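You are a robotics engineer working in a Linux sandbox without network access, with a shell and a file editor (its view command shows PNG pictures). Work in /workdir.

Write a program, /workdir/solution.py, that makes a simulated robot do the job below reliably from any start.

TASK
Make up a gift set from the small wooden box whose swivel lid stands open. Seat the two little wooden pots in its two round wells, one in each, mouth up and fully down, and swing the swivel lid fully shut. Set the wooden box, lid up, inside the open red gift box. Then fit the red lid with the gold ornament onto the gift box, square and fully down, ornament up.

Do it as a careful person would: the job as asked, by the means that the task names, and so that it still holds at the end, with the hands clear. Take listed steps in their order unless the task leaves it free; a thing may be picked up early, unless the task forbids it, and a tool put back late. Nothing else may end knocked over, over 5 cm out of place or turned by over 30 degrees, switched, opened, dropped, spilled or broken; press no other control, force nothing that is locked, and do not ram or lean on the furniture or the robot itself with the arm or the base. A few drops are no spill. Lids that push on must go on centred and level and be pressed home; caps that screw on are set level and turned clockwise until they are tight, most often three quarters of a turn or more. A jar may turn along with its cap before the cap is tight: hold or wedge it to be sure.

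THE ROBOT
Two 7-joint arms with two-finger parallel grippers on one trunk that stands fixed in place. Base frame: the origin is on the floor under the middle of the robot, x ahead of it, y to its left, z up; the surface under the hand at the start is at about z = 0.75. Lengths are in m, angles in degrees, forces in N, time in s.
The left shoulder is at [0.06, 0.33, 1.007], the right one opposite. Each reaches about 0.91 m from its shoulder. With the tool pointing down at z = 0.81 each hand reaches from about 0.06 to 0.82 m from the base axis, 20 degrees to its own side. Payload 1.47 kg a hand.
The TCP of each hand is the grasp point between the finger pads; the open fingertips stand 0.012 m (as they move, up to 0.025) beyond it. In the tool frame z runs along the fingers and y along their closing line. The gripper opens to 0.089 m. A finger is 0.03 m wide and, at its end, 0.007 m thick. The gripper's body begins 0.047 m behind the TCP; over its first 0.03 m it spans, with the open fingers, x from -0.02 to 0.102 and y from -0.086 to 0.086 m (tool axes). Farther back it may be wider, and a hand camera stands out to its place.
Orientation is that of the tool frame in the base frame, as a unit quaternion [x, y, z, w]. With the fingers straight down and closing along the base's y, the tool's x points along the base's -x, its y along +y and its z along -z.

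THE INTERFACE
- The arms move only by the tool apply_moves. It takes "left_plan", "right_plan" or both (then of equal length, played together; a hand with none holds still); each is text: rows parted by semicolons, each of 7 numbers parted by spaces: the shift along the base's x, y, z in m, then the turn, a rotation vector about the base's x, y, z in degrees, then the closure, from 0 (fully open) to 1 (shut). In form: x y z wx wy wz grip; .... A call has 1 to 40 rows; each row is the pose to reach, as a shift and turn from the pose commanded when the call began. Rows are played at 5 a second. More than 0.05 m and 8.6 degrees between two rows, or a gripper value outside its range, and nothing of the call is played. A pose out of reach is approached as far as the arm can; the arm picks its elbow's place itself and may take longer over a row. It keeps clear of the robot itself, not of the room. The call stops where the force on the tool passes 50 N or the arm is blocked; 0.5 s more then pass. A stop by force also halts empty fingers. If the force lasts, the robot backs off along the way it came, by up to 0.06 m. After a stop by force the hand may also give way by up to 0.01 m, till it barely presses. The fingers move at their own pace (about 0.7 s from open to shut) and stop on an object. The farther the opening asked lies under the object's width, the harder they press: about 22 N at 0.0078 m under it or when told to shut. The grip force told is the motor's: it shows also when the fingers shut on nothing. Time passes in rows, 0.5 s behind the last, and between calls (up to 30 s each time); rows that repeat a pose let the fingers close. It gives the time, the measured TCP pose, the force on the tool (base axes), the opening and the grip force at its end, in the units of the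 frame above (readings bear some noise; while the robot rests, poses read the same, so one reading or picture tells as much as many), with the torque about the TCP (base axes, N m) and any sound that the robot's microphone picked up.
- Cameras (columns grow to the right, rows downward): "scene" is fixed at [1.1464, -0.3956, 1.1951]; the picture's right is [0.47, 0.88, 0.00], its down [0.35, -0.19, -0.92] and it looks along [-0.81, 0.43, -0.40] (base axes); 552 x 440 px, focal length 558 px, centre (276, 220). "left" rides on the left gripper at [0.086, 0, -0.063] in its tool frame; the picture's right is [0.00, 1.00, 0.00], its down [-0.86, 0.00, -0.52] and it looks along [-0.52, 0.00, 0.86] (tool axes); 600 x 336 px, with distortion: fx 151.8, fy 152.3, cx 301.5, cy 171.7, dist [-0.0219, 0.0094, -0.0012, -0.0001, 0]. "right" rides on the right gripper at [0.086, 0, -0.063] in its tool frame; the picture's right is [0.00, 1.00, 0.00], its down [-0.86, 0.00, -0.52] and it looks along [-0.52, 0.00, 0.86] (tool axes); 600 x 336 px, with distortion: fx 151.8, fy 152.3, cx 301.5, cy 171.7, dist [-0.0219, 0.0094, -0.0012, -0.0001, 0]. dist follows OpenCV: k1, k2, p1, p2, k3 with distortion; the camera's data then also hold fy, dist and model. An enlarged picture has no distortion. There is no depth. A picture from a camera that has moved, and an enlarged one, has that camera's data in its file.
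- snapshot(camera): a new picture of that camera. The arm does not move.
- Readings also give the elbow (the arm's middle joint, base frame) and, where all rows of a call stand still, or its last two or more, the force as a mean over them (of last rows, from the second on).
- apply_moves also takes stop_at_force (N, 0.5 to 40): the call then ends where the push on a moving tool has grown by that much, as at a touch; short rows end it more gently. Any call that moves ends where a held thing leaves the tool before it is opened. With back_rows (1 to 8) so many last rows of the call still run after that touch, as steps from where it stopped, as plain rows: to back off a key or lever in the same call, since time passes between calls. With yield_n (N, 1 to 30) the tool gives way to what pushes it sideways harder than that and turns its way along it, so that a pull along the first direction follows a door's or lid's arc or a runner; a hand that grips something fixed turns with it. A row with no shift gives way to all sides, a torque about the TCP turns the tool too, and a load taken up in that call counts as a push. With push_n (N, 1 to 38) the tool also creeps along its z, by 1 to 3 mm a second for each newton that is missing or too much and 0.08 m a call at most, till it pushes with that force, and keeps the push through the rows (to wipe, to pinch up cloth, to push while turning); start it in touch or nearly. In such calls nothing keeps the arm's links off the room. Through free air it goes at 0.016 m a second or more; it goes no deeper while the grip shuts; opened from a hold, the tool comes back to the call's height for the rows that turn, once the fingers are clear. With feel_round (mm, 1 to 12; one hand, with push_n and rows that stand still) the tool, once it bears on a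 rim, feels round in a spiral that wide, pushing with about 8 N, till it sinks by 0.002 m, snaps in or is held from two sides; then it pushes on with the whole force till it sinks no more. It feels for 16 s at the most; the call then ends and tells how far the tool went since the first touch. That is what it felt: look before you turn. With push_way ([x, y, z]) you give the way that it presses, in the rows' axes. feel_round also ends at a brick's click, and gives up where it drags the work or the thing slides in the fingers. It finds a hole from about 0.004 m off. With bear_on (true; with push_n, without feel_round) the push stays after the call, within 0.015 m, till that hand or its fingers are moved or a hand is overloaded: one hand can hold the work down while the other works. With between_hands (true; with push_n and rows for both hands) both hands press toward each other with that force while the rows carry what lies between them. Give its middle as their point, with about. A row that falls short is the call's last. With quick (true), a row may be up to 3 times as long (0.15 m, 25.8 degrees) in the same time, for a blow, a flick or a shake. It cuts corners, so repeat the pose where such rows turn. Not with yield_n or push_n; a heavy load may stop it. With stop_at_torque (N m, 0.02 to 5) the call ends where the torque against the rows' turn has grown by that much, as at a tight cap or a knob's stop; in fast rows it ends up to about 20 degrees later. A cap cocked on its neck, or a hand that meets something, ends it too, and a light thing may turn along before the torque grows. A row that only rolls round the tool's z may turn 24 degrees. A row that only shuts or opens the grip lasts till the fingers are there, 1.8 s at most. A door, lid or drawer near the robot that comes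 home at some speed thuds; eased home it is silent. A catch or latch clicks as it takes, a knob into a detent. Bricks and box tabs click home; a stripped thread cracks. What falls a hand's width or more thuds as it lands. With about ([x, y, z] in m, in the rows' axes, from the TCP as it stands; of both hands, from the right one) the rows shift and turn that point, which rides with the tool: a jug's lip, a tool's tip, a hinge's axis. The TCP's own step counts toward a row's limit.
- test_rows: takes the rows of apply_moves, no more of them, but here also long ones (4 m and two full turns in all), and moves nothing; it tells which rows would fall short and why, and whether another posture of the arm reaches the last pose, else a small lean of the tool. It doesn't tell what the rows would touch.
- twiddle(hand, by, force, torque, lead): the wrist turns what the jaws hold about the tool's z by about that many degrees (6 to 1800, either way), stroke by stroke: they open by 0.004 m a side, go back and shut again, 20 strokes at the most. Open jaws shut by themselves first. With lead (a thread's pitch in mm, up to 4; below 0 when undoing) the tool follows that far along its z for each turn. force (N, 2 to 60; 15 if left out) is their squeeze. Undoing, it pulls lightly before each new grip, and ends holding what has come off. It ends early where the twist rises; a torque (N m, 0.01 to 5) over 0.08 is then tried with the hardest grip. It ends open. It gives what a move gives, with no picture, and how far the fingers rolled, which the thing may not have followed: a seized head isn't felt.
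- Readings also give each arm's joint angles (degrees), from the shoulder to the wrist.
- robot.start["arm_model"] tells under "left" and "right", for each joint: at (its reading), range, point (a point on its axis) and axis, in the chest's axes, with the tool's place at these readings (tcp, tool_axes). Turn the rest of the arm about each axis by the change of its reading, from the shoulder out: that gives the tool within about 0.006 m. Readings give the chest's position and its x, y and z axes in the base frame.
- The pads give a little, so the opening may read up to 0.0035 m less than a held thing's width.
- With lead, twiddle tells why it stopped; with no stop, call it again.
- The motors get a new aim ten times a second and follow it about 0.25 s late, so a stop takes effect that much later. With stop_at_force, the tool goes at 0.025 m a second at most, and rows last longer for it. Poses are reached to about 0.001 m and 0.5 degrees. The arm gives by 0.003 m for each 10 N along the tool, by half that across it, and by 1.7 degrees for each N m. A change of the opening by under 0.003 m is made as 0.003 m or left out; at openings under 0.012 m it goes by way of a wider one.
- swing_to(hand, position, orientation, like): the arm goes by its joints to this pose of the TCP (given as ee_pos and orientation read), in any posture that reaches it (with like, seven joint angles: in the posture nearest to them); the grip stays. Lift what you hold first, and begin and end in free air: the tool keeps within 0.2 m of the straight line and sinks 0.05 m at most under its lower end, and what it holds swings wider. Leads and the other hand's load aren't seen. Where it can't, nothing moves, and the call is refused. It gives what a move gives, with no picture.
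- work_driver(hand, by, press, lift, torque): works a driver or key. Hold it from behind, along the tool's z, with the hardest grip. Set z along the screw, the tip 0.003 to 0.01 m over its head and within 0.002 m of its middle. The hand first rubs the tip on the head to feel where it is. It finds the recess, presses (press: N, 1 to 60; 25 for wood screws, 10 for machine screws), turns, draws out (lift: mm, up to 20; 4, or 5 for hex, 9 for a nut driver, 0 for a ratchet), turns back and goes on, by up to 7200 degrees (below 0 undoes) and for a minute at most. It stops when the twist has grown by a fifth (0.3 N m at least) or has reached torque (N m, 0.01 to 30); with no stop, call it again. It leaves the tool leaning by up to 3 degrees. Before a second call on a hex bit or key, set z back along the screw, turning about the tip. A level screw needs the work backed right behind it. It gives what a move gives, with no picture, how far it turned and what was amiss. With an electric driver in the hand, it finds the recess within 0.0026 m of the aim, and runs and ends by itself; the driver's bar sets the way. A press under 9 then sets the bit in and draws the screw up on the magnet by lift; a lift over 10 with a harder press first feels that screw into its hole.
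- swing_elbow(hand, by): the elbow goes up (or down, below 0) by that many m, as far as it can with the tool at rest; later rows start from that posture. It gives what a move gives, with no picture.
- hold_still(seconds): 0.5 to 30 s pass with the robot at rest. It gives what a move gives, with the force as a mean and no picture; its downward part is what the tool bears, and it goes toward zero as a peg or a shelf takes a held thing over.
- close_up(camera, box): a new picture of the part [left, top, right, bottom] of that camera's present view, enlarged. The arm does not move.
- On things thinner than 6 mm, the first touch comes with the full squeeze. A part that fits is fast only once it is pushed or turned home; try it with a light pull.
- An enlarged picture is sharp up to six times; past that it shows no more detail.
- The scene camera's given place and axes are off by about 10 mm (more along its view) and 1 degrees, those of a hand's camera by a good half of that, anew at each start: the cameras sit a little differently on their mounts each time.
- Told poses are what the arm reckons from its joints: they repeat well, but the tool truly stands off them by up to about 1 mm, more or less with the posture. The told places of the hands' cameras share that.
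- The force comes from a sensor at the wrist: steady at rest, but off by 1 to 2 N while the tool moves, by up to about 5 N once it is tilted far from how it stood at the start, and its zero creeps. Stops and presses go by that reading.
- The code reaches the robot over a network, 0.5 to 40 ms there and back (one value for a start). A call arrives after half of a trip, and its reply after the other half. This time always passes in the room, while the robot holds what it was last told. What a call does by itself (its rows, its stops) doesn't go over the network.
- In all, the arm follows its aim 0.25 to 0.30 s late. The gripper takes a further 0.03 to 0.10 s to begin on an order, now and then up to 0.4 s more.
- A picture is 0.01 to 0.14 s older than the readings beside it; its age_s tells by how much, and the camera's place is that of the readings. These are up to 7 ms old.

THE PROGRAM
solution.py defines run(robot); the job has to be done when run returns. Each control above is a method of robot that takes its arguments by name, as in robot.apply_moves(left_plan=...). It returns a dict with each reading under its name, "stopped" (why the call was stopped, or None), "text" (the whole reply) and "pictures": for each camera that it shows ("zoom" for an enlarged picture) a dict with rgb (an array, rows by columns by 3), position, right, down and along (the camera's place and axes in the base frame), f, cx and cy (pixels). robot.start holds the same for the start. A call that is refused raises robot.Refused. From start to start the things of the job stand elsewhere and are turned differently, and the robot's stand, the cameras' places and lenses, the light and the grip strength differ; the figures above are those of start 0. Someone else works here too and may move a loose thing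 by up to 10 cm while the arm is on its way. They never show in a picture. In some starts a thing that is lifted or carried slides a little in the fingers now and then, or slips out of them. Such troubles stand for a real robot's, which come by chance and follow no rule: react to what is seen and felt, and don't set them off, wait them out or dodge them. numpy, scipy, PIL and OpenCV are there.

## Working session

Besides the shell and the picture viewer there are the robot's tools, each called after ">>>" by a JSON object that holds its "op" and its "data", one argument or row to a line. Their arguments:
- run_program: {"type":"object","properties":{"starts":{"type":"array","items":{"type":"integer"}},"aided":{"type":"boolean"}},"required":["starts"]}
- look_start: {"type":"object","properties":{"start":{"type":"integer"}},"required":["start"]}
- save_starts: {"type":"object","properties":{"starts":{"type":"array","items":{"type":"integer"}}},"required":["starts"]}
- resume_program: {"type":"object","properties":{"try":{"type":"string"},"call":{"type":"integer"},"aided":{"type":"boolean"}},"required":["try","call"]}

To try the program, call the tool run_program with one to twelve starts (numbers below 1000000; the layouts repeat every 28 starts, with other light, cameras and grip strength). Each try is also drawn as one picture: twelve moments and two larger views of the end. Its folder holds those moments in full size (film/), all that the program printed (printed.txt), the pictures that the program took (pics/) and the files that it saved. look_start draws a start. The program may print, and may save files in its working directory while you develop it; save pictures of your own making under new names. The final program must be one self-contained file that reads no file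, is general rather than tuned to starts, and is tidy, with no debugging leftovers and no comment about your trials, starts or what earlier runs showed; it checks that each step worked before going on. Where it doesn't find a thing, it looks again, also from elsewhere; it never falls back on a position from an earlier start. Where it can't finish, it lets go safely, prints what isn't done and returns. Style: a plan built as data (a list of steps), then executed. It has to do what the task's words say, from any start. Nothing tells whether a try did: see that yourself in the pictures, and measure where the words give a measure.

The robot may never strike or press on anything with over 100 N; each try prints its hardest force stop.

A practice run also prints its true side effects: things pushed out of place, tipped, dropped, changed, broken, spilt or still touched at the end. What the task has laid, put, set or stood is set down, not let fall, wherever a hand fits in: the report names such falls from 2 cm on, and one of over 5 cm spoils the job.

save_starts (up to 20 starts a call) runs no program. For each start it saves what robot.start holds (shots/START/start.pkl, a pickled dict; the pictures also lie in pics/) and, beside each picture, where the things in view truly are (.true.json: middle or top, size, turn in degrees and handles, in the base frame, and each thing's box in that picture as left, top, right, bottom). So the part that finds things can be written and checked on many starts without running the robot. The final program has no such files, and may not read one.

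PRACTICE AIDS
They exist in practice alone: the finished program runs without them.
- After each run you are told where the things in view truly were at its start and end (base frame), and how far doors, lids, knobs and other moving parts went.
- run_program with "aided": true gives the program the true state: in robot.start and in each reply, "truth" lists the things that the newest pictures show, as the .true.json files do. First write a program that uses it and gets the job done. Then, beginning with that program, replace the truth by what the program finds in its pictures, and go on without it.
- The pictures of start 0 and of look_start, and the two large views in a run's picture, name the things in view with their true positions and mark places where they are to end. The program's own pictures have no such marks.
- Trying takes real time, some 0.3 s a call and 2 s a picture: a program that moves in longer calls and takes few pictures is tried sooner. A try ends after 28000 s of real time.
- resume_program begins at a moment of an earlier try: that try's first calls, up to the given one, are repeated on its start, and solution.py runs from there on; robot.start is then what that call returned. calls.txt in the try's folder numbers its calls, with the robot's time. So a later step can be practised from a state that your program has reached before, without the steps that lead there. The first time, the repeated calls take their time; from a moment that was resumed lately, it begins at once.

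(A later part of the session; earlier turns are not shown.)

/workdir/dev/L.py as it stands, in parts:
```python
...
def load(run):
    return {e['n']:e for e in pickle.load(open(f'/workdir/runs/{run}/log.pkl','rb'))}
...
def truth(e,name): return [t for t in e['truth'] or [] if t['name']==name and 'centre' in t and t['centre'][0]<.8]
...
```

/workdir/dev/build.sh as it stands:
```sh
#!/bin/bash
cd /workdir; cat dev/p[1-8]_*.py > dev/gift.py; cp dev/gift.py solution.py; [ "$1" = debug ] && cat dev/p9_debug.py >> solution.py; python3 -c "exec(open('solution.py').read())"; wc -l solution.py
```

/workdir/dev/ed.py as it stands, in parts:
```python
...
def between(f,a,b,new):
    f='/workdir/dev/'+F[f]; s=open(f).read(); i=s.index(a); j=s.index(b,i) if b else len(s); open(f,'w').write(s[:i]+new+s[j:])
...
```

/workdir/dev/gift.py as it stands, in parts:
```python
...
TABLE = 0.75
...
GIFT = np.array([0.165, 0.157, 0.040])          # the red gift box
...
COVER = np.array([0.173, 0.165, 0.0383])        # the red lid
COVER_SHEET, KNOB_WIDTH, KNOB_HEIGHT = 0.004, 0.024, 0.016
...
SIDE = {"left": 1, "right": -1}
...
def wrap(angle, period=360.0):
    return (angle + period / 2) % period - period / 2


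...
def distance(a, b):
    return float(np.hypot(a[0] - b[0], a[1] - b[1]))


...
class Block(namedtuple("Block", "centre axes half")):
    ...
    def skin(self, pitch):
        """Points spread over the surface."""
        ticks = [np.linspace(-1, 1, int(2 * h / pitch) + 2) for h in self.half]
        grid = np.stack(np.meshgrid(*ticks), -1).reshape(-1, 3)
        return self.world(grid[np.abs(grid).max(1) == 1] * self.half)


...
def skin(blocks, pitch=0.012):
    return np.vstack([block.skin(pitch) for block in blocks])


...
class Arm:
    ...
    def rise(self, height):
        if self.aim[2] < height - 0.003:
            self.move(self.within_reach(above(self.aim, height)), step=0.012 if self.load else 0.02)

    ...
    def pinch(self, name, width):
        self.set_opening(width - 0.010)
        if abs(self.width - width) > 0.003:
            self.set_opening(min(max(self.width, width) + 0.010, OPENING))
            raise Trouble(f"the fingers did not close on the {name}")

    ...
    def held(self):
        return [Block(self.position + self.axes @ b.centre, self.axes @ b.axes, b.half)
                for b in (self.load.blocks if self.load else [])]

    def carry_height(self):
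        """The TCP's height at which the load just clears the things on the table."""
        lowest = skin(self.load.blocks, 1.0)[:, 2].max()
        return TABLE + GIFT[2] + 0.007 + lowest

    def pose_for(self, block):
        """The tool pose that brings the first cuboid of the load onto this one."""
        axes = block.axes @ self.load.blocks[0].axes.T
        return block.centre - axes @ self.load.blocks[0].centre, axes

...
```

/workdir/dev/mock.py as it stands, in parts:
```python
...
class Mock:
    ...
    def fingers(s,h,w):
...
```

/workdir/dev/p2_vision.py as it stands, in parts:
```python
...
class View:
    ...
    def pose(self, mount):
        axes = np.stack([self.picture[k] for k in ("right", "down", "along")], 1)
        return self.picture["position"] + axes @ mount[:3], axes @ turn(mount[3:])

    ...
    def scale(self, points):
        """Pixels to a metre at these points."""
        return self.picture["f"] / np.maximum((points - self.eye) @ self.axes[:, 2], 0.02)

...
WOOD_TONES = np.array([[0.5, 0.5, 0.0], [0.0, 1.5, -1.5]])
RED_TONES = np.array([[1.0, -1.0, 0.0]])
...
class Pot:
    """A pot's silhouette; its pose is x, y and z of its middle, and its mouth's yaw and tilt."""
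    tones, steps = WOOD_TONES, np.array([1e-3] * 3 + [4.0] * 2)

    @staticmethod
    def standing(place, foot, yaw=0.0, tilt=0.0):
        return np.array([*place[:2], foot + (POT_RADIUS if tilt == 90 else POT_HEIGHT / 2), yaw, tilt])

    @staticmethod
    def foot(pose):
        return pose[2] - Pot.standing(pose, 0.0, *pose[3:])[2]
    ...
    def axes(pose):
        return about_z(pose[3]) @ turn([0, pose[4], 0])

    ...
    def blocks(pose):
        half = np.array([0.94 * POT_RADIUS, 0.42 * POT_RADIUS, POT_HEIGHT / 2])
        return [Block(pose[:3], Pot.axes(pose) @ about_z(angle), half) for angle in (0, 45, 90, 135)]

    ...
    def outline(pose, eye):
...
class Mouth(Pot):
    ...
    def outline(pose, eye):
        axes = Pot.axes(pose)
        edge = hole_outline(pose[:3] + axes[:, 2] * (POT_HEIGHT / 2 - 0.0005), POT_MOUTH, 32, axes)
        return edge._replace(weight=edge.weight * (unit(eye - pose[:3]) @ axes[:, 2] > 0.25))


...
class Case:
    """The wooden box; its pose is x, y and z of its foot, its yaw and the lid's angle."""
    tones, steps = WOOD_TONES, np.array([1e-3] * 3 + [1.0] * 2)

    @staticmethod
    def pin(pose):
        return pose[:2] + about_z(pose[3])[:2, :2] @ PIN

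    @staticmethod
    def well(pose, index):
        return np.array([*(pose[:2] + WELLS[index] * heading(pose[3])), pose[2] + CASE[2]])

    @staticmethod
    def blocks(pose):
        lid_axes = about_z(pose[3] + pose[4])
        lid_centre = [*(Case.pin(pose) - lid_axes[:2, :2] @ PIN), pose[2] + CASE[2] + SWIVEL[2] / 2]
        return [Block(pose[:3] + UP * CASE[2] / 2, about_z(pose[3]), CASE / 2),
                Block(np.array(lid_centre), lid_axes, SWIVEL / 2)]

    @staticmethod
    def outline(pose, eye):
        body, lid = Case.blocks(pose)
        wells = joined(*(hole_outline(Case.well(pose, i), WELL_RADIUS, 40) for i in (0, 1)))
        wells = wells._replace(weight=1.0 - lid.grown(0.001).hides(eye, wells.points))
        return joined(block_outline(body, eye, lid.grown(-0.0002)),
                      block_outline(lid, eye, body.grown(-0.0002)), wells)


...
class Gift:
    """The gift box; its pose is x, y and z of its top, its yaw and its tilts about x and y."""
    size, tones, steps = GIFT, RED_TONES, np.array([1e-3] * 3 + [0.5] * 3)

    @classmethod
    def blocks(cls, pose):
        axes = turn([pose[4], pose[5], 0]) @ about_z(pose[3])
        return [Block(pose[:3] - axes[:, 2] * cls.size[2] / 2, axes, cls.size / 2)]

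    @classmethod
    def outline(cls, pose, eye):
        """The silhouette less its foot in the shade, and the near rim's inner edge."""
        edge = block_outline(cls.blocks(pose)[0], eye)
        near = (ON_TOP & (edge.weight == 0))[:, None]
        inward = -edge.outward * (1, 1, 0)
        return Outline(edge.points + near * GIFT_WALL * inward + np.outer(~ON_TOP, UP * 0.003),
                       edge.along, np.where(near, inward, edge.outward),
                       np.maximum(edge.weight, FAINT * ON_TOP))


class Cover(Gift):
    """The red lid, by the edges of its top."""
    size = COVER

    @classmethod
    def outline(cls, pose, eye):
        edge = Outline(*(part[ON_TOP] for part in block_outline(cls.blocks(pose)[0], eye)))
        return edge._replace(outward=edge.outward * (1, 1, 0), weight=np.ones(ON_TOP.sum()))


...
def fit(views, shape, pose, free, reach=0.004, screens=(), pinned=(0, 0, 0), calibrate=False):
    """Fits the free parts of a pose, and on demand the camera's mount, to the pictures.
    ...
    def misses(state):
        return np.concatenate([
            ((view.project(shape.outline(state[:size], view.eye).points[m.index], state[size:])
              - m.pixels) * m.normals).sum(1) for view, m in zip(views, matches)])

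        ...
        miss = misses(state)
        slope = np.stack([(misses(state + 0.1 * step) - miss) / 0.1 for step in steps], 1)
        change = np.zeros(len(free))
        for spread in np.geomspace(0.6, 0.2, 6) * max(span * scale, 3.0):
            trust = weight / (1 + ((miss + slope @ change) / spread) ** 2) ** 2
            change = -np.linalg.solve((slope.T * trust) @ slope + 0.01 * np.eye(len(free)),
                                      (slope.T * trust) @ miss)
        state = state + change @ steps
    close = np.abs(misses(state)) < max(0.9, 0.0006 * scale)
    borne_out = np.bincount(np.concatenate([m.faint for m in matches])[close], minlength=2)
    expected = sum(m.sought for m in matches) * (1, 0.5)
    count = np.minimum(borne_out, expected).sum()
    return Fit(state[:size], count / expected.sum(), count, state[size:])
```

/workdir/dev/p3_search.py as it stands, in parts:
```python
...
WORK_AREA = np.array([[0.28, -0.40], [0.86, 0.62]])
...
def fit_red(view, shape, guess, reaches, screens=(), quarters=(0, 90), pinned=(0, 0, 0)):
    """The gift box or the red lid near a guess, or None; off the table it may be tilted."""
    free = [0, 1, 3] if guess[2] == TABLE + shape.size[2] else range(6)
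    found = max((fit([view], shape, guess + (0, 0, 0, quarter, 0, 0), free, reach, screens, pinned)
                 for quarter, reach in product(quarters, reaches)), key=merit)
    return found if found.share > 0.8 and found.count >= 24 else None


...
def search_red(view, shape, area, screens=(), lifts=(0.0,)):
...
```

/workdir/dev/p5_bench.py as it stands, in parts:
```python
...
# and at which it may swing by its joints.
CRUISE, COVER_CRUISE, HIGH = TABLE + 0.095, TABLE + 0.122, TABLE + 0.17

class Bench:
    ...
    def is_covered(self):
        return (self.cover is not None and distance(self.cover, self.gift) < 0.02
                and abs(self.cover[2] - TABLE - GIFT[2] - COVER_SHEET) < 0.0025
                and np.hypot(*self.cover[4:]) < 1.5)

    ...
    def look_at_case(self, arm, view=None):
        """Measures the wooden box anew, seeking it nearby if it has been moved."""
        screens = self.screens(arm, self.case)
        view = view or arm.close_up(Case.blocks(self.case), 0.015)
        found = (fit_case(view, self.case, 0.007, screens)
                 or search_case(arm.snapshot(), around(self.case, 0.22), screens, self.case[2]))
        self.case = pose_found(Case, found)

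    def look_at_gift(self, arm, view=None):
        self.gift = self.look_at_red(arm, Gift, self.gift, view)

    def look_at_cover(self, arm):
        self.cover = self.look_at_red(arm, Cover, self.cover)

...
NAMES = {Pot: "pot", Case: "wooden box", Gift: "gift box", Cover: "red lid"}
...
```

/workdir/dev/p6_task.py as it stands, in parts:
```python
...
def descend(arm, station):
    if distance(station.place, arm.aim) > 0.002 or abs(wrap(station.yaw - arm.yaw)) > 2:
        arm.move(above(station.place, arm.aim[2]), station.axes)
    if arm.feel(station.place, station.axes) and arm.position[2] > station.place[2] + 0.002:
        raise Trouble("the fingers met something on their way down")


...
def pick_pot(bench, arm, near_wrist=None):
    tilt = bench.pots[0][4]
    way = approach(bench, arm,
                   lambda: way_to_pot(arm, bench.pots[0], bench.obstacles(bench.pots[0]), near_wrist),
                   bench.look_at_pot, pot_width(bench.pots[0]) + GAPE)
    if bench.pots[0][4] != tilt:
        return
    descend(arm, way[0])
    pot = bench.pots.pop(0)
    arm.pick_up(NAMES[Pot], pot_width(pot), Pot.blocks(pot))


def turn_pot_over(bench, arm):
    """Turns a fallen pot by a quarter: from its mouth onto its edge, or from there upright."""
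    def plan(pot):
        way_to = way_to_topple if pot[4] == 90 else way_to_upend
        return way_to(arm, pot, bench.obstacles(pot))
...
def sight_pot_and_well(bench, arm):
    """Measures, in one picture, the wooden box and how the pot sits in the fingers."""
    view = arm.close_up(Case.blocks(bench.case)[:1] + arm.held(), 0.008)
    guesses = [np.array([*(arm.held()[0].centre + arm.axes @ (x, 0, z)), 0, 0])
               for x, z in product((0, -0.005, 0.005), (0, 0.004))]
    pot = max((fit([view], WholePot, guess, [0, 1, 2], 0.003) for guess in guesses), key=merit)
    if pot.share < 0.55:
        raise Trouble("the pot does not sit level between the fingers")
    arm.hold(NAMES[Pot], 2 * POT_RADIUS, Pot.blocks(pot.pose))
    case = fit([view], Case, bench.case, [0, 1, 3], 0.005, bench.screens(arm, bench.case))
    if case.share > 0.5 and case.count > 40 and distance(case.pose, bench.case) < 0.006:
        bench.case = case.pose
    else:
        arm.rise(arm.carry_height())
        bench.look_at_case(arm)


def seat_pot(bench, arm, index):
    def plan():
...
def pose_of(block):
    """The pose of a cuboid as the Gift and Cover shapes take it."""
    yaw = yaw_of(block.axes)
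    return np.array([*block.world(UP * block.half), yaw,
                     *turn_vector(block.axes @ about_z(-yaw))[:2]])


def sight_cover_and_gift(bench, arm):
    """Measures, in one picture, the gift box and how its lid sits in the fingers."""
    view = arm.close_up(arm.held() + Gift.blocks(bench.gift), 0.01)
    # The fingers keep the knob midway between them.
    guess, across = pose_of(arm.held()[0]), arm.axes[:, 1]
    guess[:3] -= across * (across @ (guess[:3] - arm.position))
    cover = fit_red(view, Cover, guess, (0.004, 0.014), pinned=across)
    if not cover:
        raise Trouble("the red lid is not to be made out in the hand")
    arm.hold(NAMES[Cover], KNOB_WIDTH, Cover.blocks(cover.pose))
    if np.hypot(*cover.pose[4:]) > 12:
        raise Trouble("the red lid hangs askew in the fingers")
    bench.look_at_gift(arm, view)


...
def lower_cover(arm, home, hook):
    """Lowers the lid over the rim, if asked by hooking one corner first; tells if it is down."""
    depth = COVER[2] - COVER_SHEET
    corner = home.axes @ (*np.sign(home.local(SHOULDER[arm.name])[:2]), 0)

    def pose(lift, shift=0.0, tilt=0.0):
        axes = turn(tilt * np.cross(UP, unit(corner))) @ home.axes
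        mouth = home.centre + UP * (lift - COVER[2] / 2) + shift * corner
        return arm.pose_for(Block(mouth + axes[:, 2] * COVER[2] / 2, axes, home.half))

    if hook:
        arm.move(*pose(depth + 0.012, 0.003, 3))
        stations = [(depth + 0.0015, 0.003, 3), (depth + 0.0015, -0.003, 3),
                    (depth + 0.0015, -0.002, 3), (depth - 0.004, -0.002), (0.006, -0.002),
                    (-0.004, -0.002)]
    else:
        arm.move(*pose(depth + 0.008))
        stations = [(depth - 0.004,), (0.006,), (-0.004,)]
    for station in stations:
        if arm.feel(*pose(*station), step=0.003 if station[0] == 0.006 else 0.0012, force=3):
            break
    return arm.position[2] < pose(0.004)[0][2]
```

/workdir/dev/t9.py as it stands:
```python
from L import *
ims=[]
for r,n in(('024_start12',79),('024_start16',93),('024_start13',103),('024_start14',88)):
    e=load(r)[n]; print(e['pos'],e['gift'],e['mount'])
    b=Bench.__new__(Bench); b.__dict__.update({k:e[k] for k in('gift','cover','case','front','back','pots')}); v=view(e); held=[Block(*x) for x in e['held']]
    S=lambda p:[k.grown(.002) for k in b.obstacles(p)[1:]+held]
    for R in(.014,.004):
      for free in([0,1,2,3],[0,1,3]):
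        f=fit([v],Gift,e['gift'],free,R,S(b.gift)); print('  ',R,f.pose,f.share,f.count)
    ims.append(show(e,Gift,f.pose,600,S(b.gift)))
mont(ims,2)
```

View /workdir/dev/m.png

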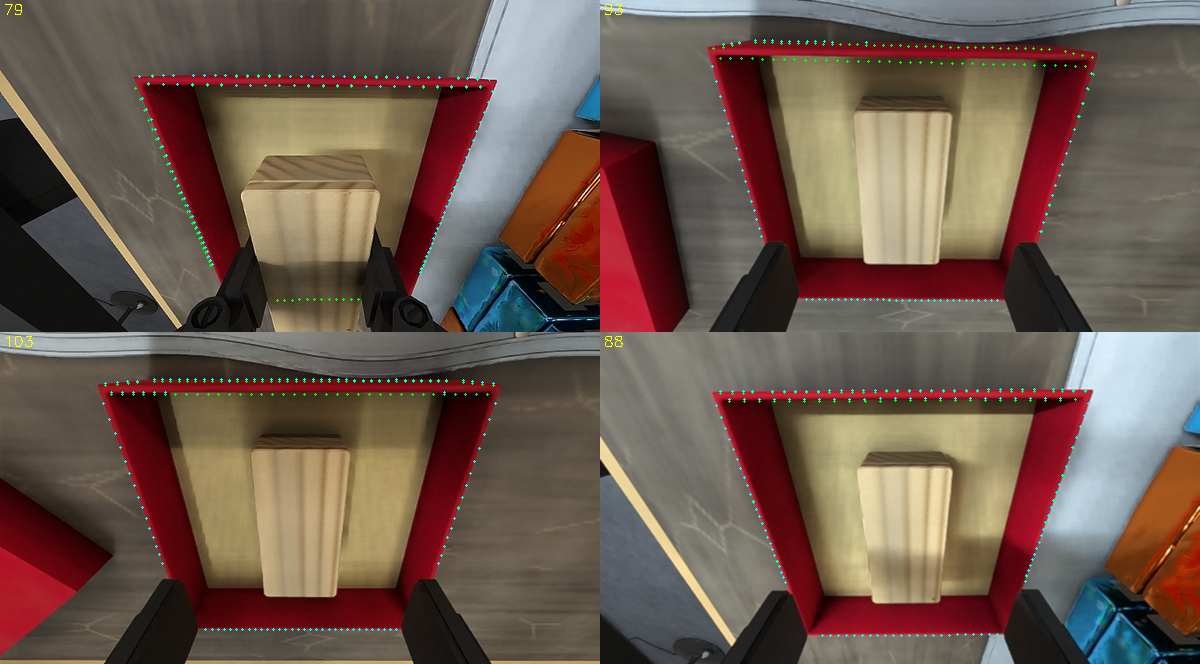

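```bash
cd /workdir; cat > /tmp/e.py <<'E'
import sys; sys.path.insert(0,'dev'); from ed import *
sub(2,'    tones, steps = WOOD_TONES, np.array([1e-3] * 3 + [4.0] * 2)','    tones, slack, steps = WOOD_TONES, 0.0006, np.array([1e-3] * 3 + [4.0] * 2)')
sub(2,'    tones, steps = WOOD_TONES, np.array([1e-3] * 3 + [1.0] * 2)','    tones, slack, steps = WOOD_TONES, 0.0006, np.array([1e-3] * 3 + [1.0] * 2)')
sub(2,'    size, tones, steps = GIFT, RED_TONES, np','    size, tones, slack, steps = GIFT, RED_TONES, 0.0012, np')
sub(2,'    size = COVER\n','    size, slack = COVER, 0.0006\n')
sub(2,'''    close = np.abs(misses(state)) < max(0.9, 0.0006 * scale)
''','''    scales = np.concatenate([view.scale(shape.outline(state[:size], view.eye).points[m.index])
                             for view, m in zip(views, matches)])
    close = np.abs(misses(state)) < np.maximum(0.9, shape.slack * np.maximum(scales, scale))
''')
E
python3 /tmp/e.py; dev/build.sh debug; cd dev; python3 t9.py | grep -v "^\[" | awk 'NR%2==0'; cat t7.py; python3 t8.py '024'
```

```text
1710 solution.py
   0.014 [ 0.5712  0.08    0.79   89.5877  0.      0.    ] 0.9761904761904762 82.0
   0.004 [ 0.5708  0.0799  0.79   90.2756  0.      0.    ] 0.8928571428571429 75.0
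   0.014 [ 0.6174 -0.0199  0.79   89.598   0.      0.    ] 0.7254901960784313 74.0
   0.004 [ 0.6174 -0.0199  0.79   89.5974  0.      0.    ] 0.7352941176470589 75.0
   0.014 [ 0.5691 -0.0197  0.79   89.8716  0.      0.    ] 1.0 102.0
   0.004 [ 0.5691 -0.0197  0.79   89.8701  0.      0.    ] 1.0 102.0
   0.014 [ 0.6195 -0.0213  0.79   90.0079  0.      0.    ] 1.0 99.0
   0.004 [ 0.6195 -0.0213  0.79   90.0077  0.      0.    ] 1.0 99.0
from L import *
import glob
np.set_printoptions(suppress=True,linewidth=150)
for r in sorted(glob.glob('/workdir/runs/022*/log.pkl')+glob.glob('/workdir/runs/014_start[45]/log.pkl')):
  r=r.split('/')[3]; E=load(r); o=[]
  for h in SIDE:
    es=[e for e in E.values() if e['st'][-2:]==['calibrate','close_up'] and e['hand']==h]
    if es:
        t=truth(es[0],'red gift box')[0]; f=fit([view(e) for e in es],Gift,np.array([*t['centre'][:2],.79,t['yaw'],0,0]),[0,1,3],.024,calibrate=True)
        print(r,h,round(f.share,2),np.round((f.mount-E[[n for n in E if n>es[-1]['n']][0]]['mount'])*([1e3]*3+[1]*3),2),np.round((f.pose[:2]-t['centre'][:2])*1e3,1))
  for n,e in E.items():
    if 'overviews' in e['st']:
        v=view(e); s=''
        for sh,nm in((Gift,'red gift box'),(Cover,'red gift box lid'))[:1+e['cal']]:
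            t=truth(e,nm); f=search_red(v,sh,WORK_AREA,lifts=(0.,) if e['cal'] else (.002,))
            s+=' -' if not f else ' %.2f%s'%(f.share,'' if t and distance(f.pose,t[0]['centre'])<(.004 if e['cal'] else .02) and abs(wrap(f.pose[3]-t[0]['yaw'],180))<3 else '!%d'%(1e3*distance(f.pose,t[0]['centre']) if t else -1))
        o.append(('' if e['cal'] else 'u')+s)
  print('  ',' |'.join(o))
10 k84 H99(-0.5,-3.1|2) c100(-0.1,-0.3|0)
11 H99(-0.4,1.6|0) c100(0.1,0.3|0)
12 g97 c-136 H100(0.1,1.5|0) H100(0.2,1.6|0) c100(0.2,0.2|0)
13 k83 k83 H100(-0.4,-0.1|0) c100(0.0,-0.4|0)
14 H100(-2.9,-4.6|5) G-117 H99(0.2,0.2|0) c100(-0.3,0.4|0)
15 H100(0.0,-0.0|0) c100(0.1,-0.1|0)
16 k82 g-93 c-136 H100(-0.1,0.5|0) H100(0.1,0.4|0) H100(-0.0,0.6|0) H100(0.4,3.6|3) c97(0.0,2.1|0) c99(0.0,-1.3|0)
17 c95 H97(-0.2,0.8|0) c100(0.0,0.1|0)
18 H100(0.4,-0.4|1) c100(0.1,0.3|0)
19 H100(-0.3,-0.3|0) c100(-0.2,0.3|0)
20 H98(0.1,-1.0|2) H98(-0.1,-0.7|1) c100(-0.1,0.3|0)
21 H100(-0.3,-1.3|0) c100(-0.0,0.3|0)
```

```bash
cd /workdir; cat > /tmp/e.py <<'E'
import sys; sys.path.insert(0,'dev'); from ed import *
between(4,'    def carry_height','    def pose_for','''    def carry_height(self):
        """The TCP's height at which the load clears the things, even if it sags in the fingers."""
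        corners = skin(self.load.blocks, 1.0)
        sag = min(0.4 * self.load.blocks[0].half.max(), 0.024)
        return TABLE + GIFT[2] + sag + corners[:, 2].max()

''')
sub(5,'TABLE + 0.122','TABLE + 0.128')
sub(5,'''< 0.0025
                and np.hypot(*self.cover[4:]) < 1.5)''','< 0.0025)')
sub(6,'''    # The fingers keep the knob midway between them.
    guess, across = pose_of(arm.held()[0]), arm.axes[:, 1]
    guess[:3] -= across * (across @ (guess[:3] - arm.position))
    cover = fit_red(view, Cover, guess, (0.004, 0.014), pinned=across)
''','''    cover = fit_red(view, Cover, pose_of(arm.held()[0]), (0.004, 0.014), pinned=arm.axes[:, 1])
''')
sub(6,'''    descend(arm, way[0])
    cover, bench.cover = bench.cover, None
''','''    descend(arm, way[0])
    arm.pinch(NAMES[Cover], KNOB_WIDTH)
    # The fingers have drawn the knob midway between them.
    across = arm.axes[:2, 1]
    bench.cover[:2] -= across * (across @ (bench.cover[:2] - arm.position[:2]))
    if bench.cover[2] == TABLE + COVER[2]:
        bench.look_at_cover(arm)
    cover, bench.cover = bench.cover, None
''')
sub(6,'pose(0.004)[0][2]','pose(0.008)[0][2]')
sub(6,'''    bench.look_at_case(arm)
    bench.look_at_gift(arm)
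''','''    bench.look_at_case(arm)
    arm.rise(HIGH)
    bench.look_at_gift(arm)
''')
E
python3 /tmp/e.py; dev/build.sh debug; cd dev; cat > t7.py <<'E'
from L import *
import glob
for r in sorted(glob.glob(f'/workdir/runs/{sys.argv[1]}*/log.pkl')):
  r=r.split('/')[3]; E=load(r); o=[]; c=[]
  for h in SIDE:
    es=[e for e in E.values() if e['st'][-2:]==['calibrate','close_up'] and e['hand']==h]
    if es:
        t=truth(es[0],'red gift box')[0]
        c.append('/'.join('%.2f'%fit([view(e) for e in es],Gift,np.array([*t['centre'][:2],.79,t['yaw']+q,0,0]),[0,1,3],.024,calibrate=True).share for q in(0,90)))
  for n,e in E.items():
    if 'overviews' in e['st']:
        v=view(e); s=''
        for sh,nm in((Gift,'red gift box'),(Cover,'red gift box lid'))[:1+e['cal']]:
            t=truth(e,nm); f=search_red(v,sh,WORK_AREA,lifts=(0.,) if e['cal'] else (.002,))
            s+='-' if not f else '+' if t and distance(f.pose,t[0]['centre'])<(.004 if e['cal'] else .02) and abs(wrap(f.pose[3]-t[0]['yaw'],180 if e['cal'] else 90))<3 else '!%d'%(1e3*distance(f.pose,t[0]['centre']) if t else -1)
        o.append(s)
  print(r[9:],*c,*o)
E
python3 t7.py 024
```

```text
1714 solution.py
10 1.00/0.50 1.00/0.51 + + - ++ -+ -- ++ -!48 -- ++ -!48 -- + + ++ ++
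11 1.00/0.49 1.00/0.57 + - - ++ ++ -- + + ++ ++
12 0.96/0.44 0.97/0.56 + + - ++ ++ -- ++ ++ -- + + ++ ++
13 1.00/0.48 1.00/0.49 + + - ++ ++ -- + + ++ ++ ++ ++
14 1.00/0.46 1.00/0.49 + + - +- ++ -- + + ++ ++ ++ -+ ++ -+
15 1.00/0.57 1.00/0.57 + + !-1 ++ ++ !-1- + + ++ ++
16 1.00/0.51 1.00/0.53 - - !-1 ++ ++ !-1- ++ ++ !-1- + !-1 -+ !-1+ -- --
17 1.00/0.50 1.00/0.48 + + - ++ +!4 -- +- +!5 -- + + ++ ++
18 1.00/0.51 1.00/0.56 + + - ++ +!5 -- + + ++ ++
19 1.00/0.51 1.00/0.51 + + - ++ +- -- + + ++ ++
20 1.00/0.49 1.00/0.56 + - - ++ ++ -- ++ ++ -- + - ++ ++
21 1.00/0.51 1.00/0.50 + + - ++ ++ -- + + ++ ++
```

```bash
cd /workdir/dev; cat > t9.py <<'E'
from L import *
for r in('024_start10','024_start15','024_start16'):
  E=load(r); k=0
  for n,e in E.items():
    if 'overviews' in e['st'] and (n<24 or r[-1]=='6' and n>100):
        v=view(e)
        for sh,nm in((Gift,'red gift box'),(Cover,'red gift box lid'))[:1+e['cal']]:
            t=truth(e,nm); f=search_red(v,sh,WORK_AREA,lifts=(0.,) if e['cal'] else (.002,))
            if f and (sh is Cover)==(r[-1]=='0'): print(r[-2:],n,sh.__name__,f.pose[:4],round(f.share,2),f.count,t[0]['centre'] if t else '')
E
python3 t9.py; cd ..; python3 dev/mock.py none 3 2>&1 | tail -4
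```

```text
10 20 Cover [  0.5069   0.3296   0.7883 158.9938] 1.0 120.0 [0.509, 0.329, 0.777]
10 22 Cover [  0.5062   0.3266   0.7883 158.8816] 1.0 60.0 [0.509, 0.329, 0.777]
15 3 Gift [ 0.6714 -0.0227  0.7936 89.2003] 1.0 86.0 [0.67, -0.02, 0.77]
15 5 Gift [ 0.6752 -0.0223  0.7911 89.79  ] 1.0 76.0 [0.67, -0.02, 0.77]
15 7 Gift [ 0.6627 -0.0347  0.7944 -0.8227] 1.0 64.5 
15 20 Gift [ 0.6678 -0.0181  0.79   89.9718] 0.97 100.0 [0.67, -0.02, 0.77]
15 22 Gift [ 0.6684 -0.0194  0.79   89.755 ] 1.0 94.0 [0.67, -0.02, 0.77]
16 7 Gift [  0.6076  -0.0451   0.791  181.9373] 1.0 63.0 
16 20 Gift [ 0.6174 -0.0184  0.79   89.7506] 0.93 97.0 [0.62, -0.02, 0.77]
16 22 Gift [ 0.6199 -0.0181  0.79   89.369 ] 1.0 98.0 [0.62, -0.02, 0.77]
16 101 Gift [  0.6167  -0.0208   0.79   179.638 ] 1.0 57.5 
16 104 Gift [ 0.6172 -0.0187  0.7862 89.7361] 0.93 100.0 [0.62, -0.02, 0.77]
16 106 Gift [ 0.6209 -0.0225  0.7836 89.8432] 1.0 105.5 
16 121 Gift [ 0.6171 -0.0216  0.79   90.0153] 1.0 105.5 
The gift set is made up.
[0.62  0.08  0.754 0.692 0.   ] [6.2e-01 8.0e-02 7.9e-01 9.0e+01 0.0e+00 0.0e+00] [ 6.2000e-01  8.2000e-02  7.9400e-01 -9.0162e+01  0.0000e+00  0.0000e+00] [[6.43000e-01 8.00000e-02 7.65000e-01 2.09891e+02 0.00000e+00]
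 [5.98000e-01 8.00000e-02 7.65000e-01 2.23562e+02 0.00000e+00]] 0.42
3 ok
```

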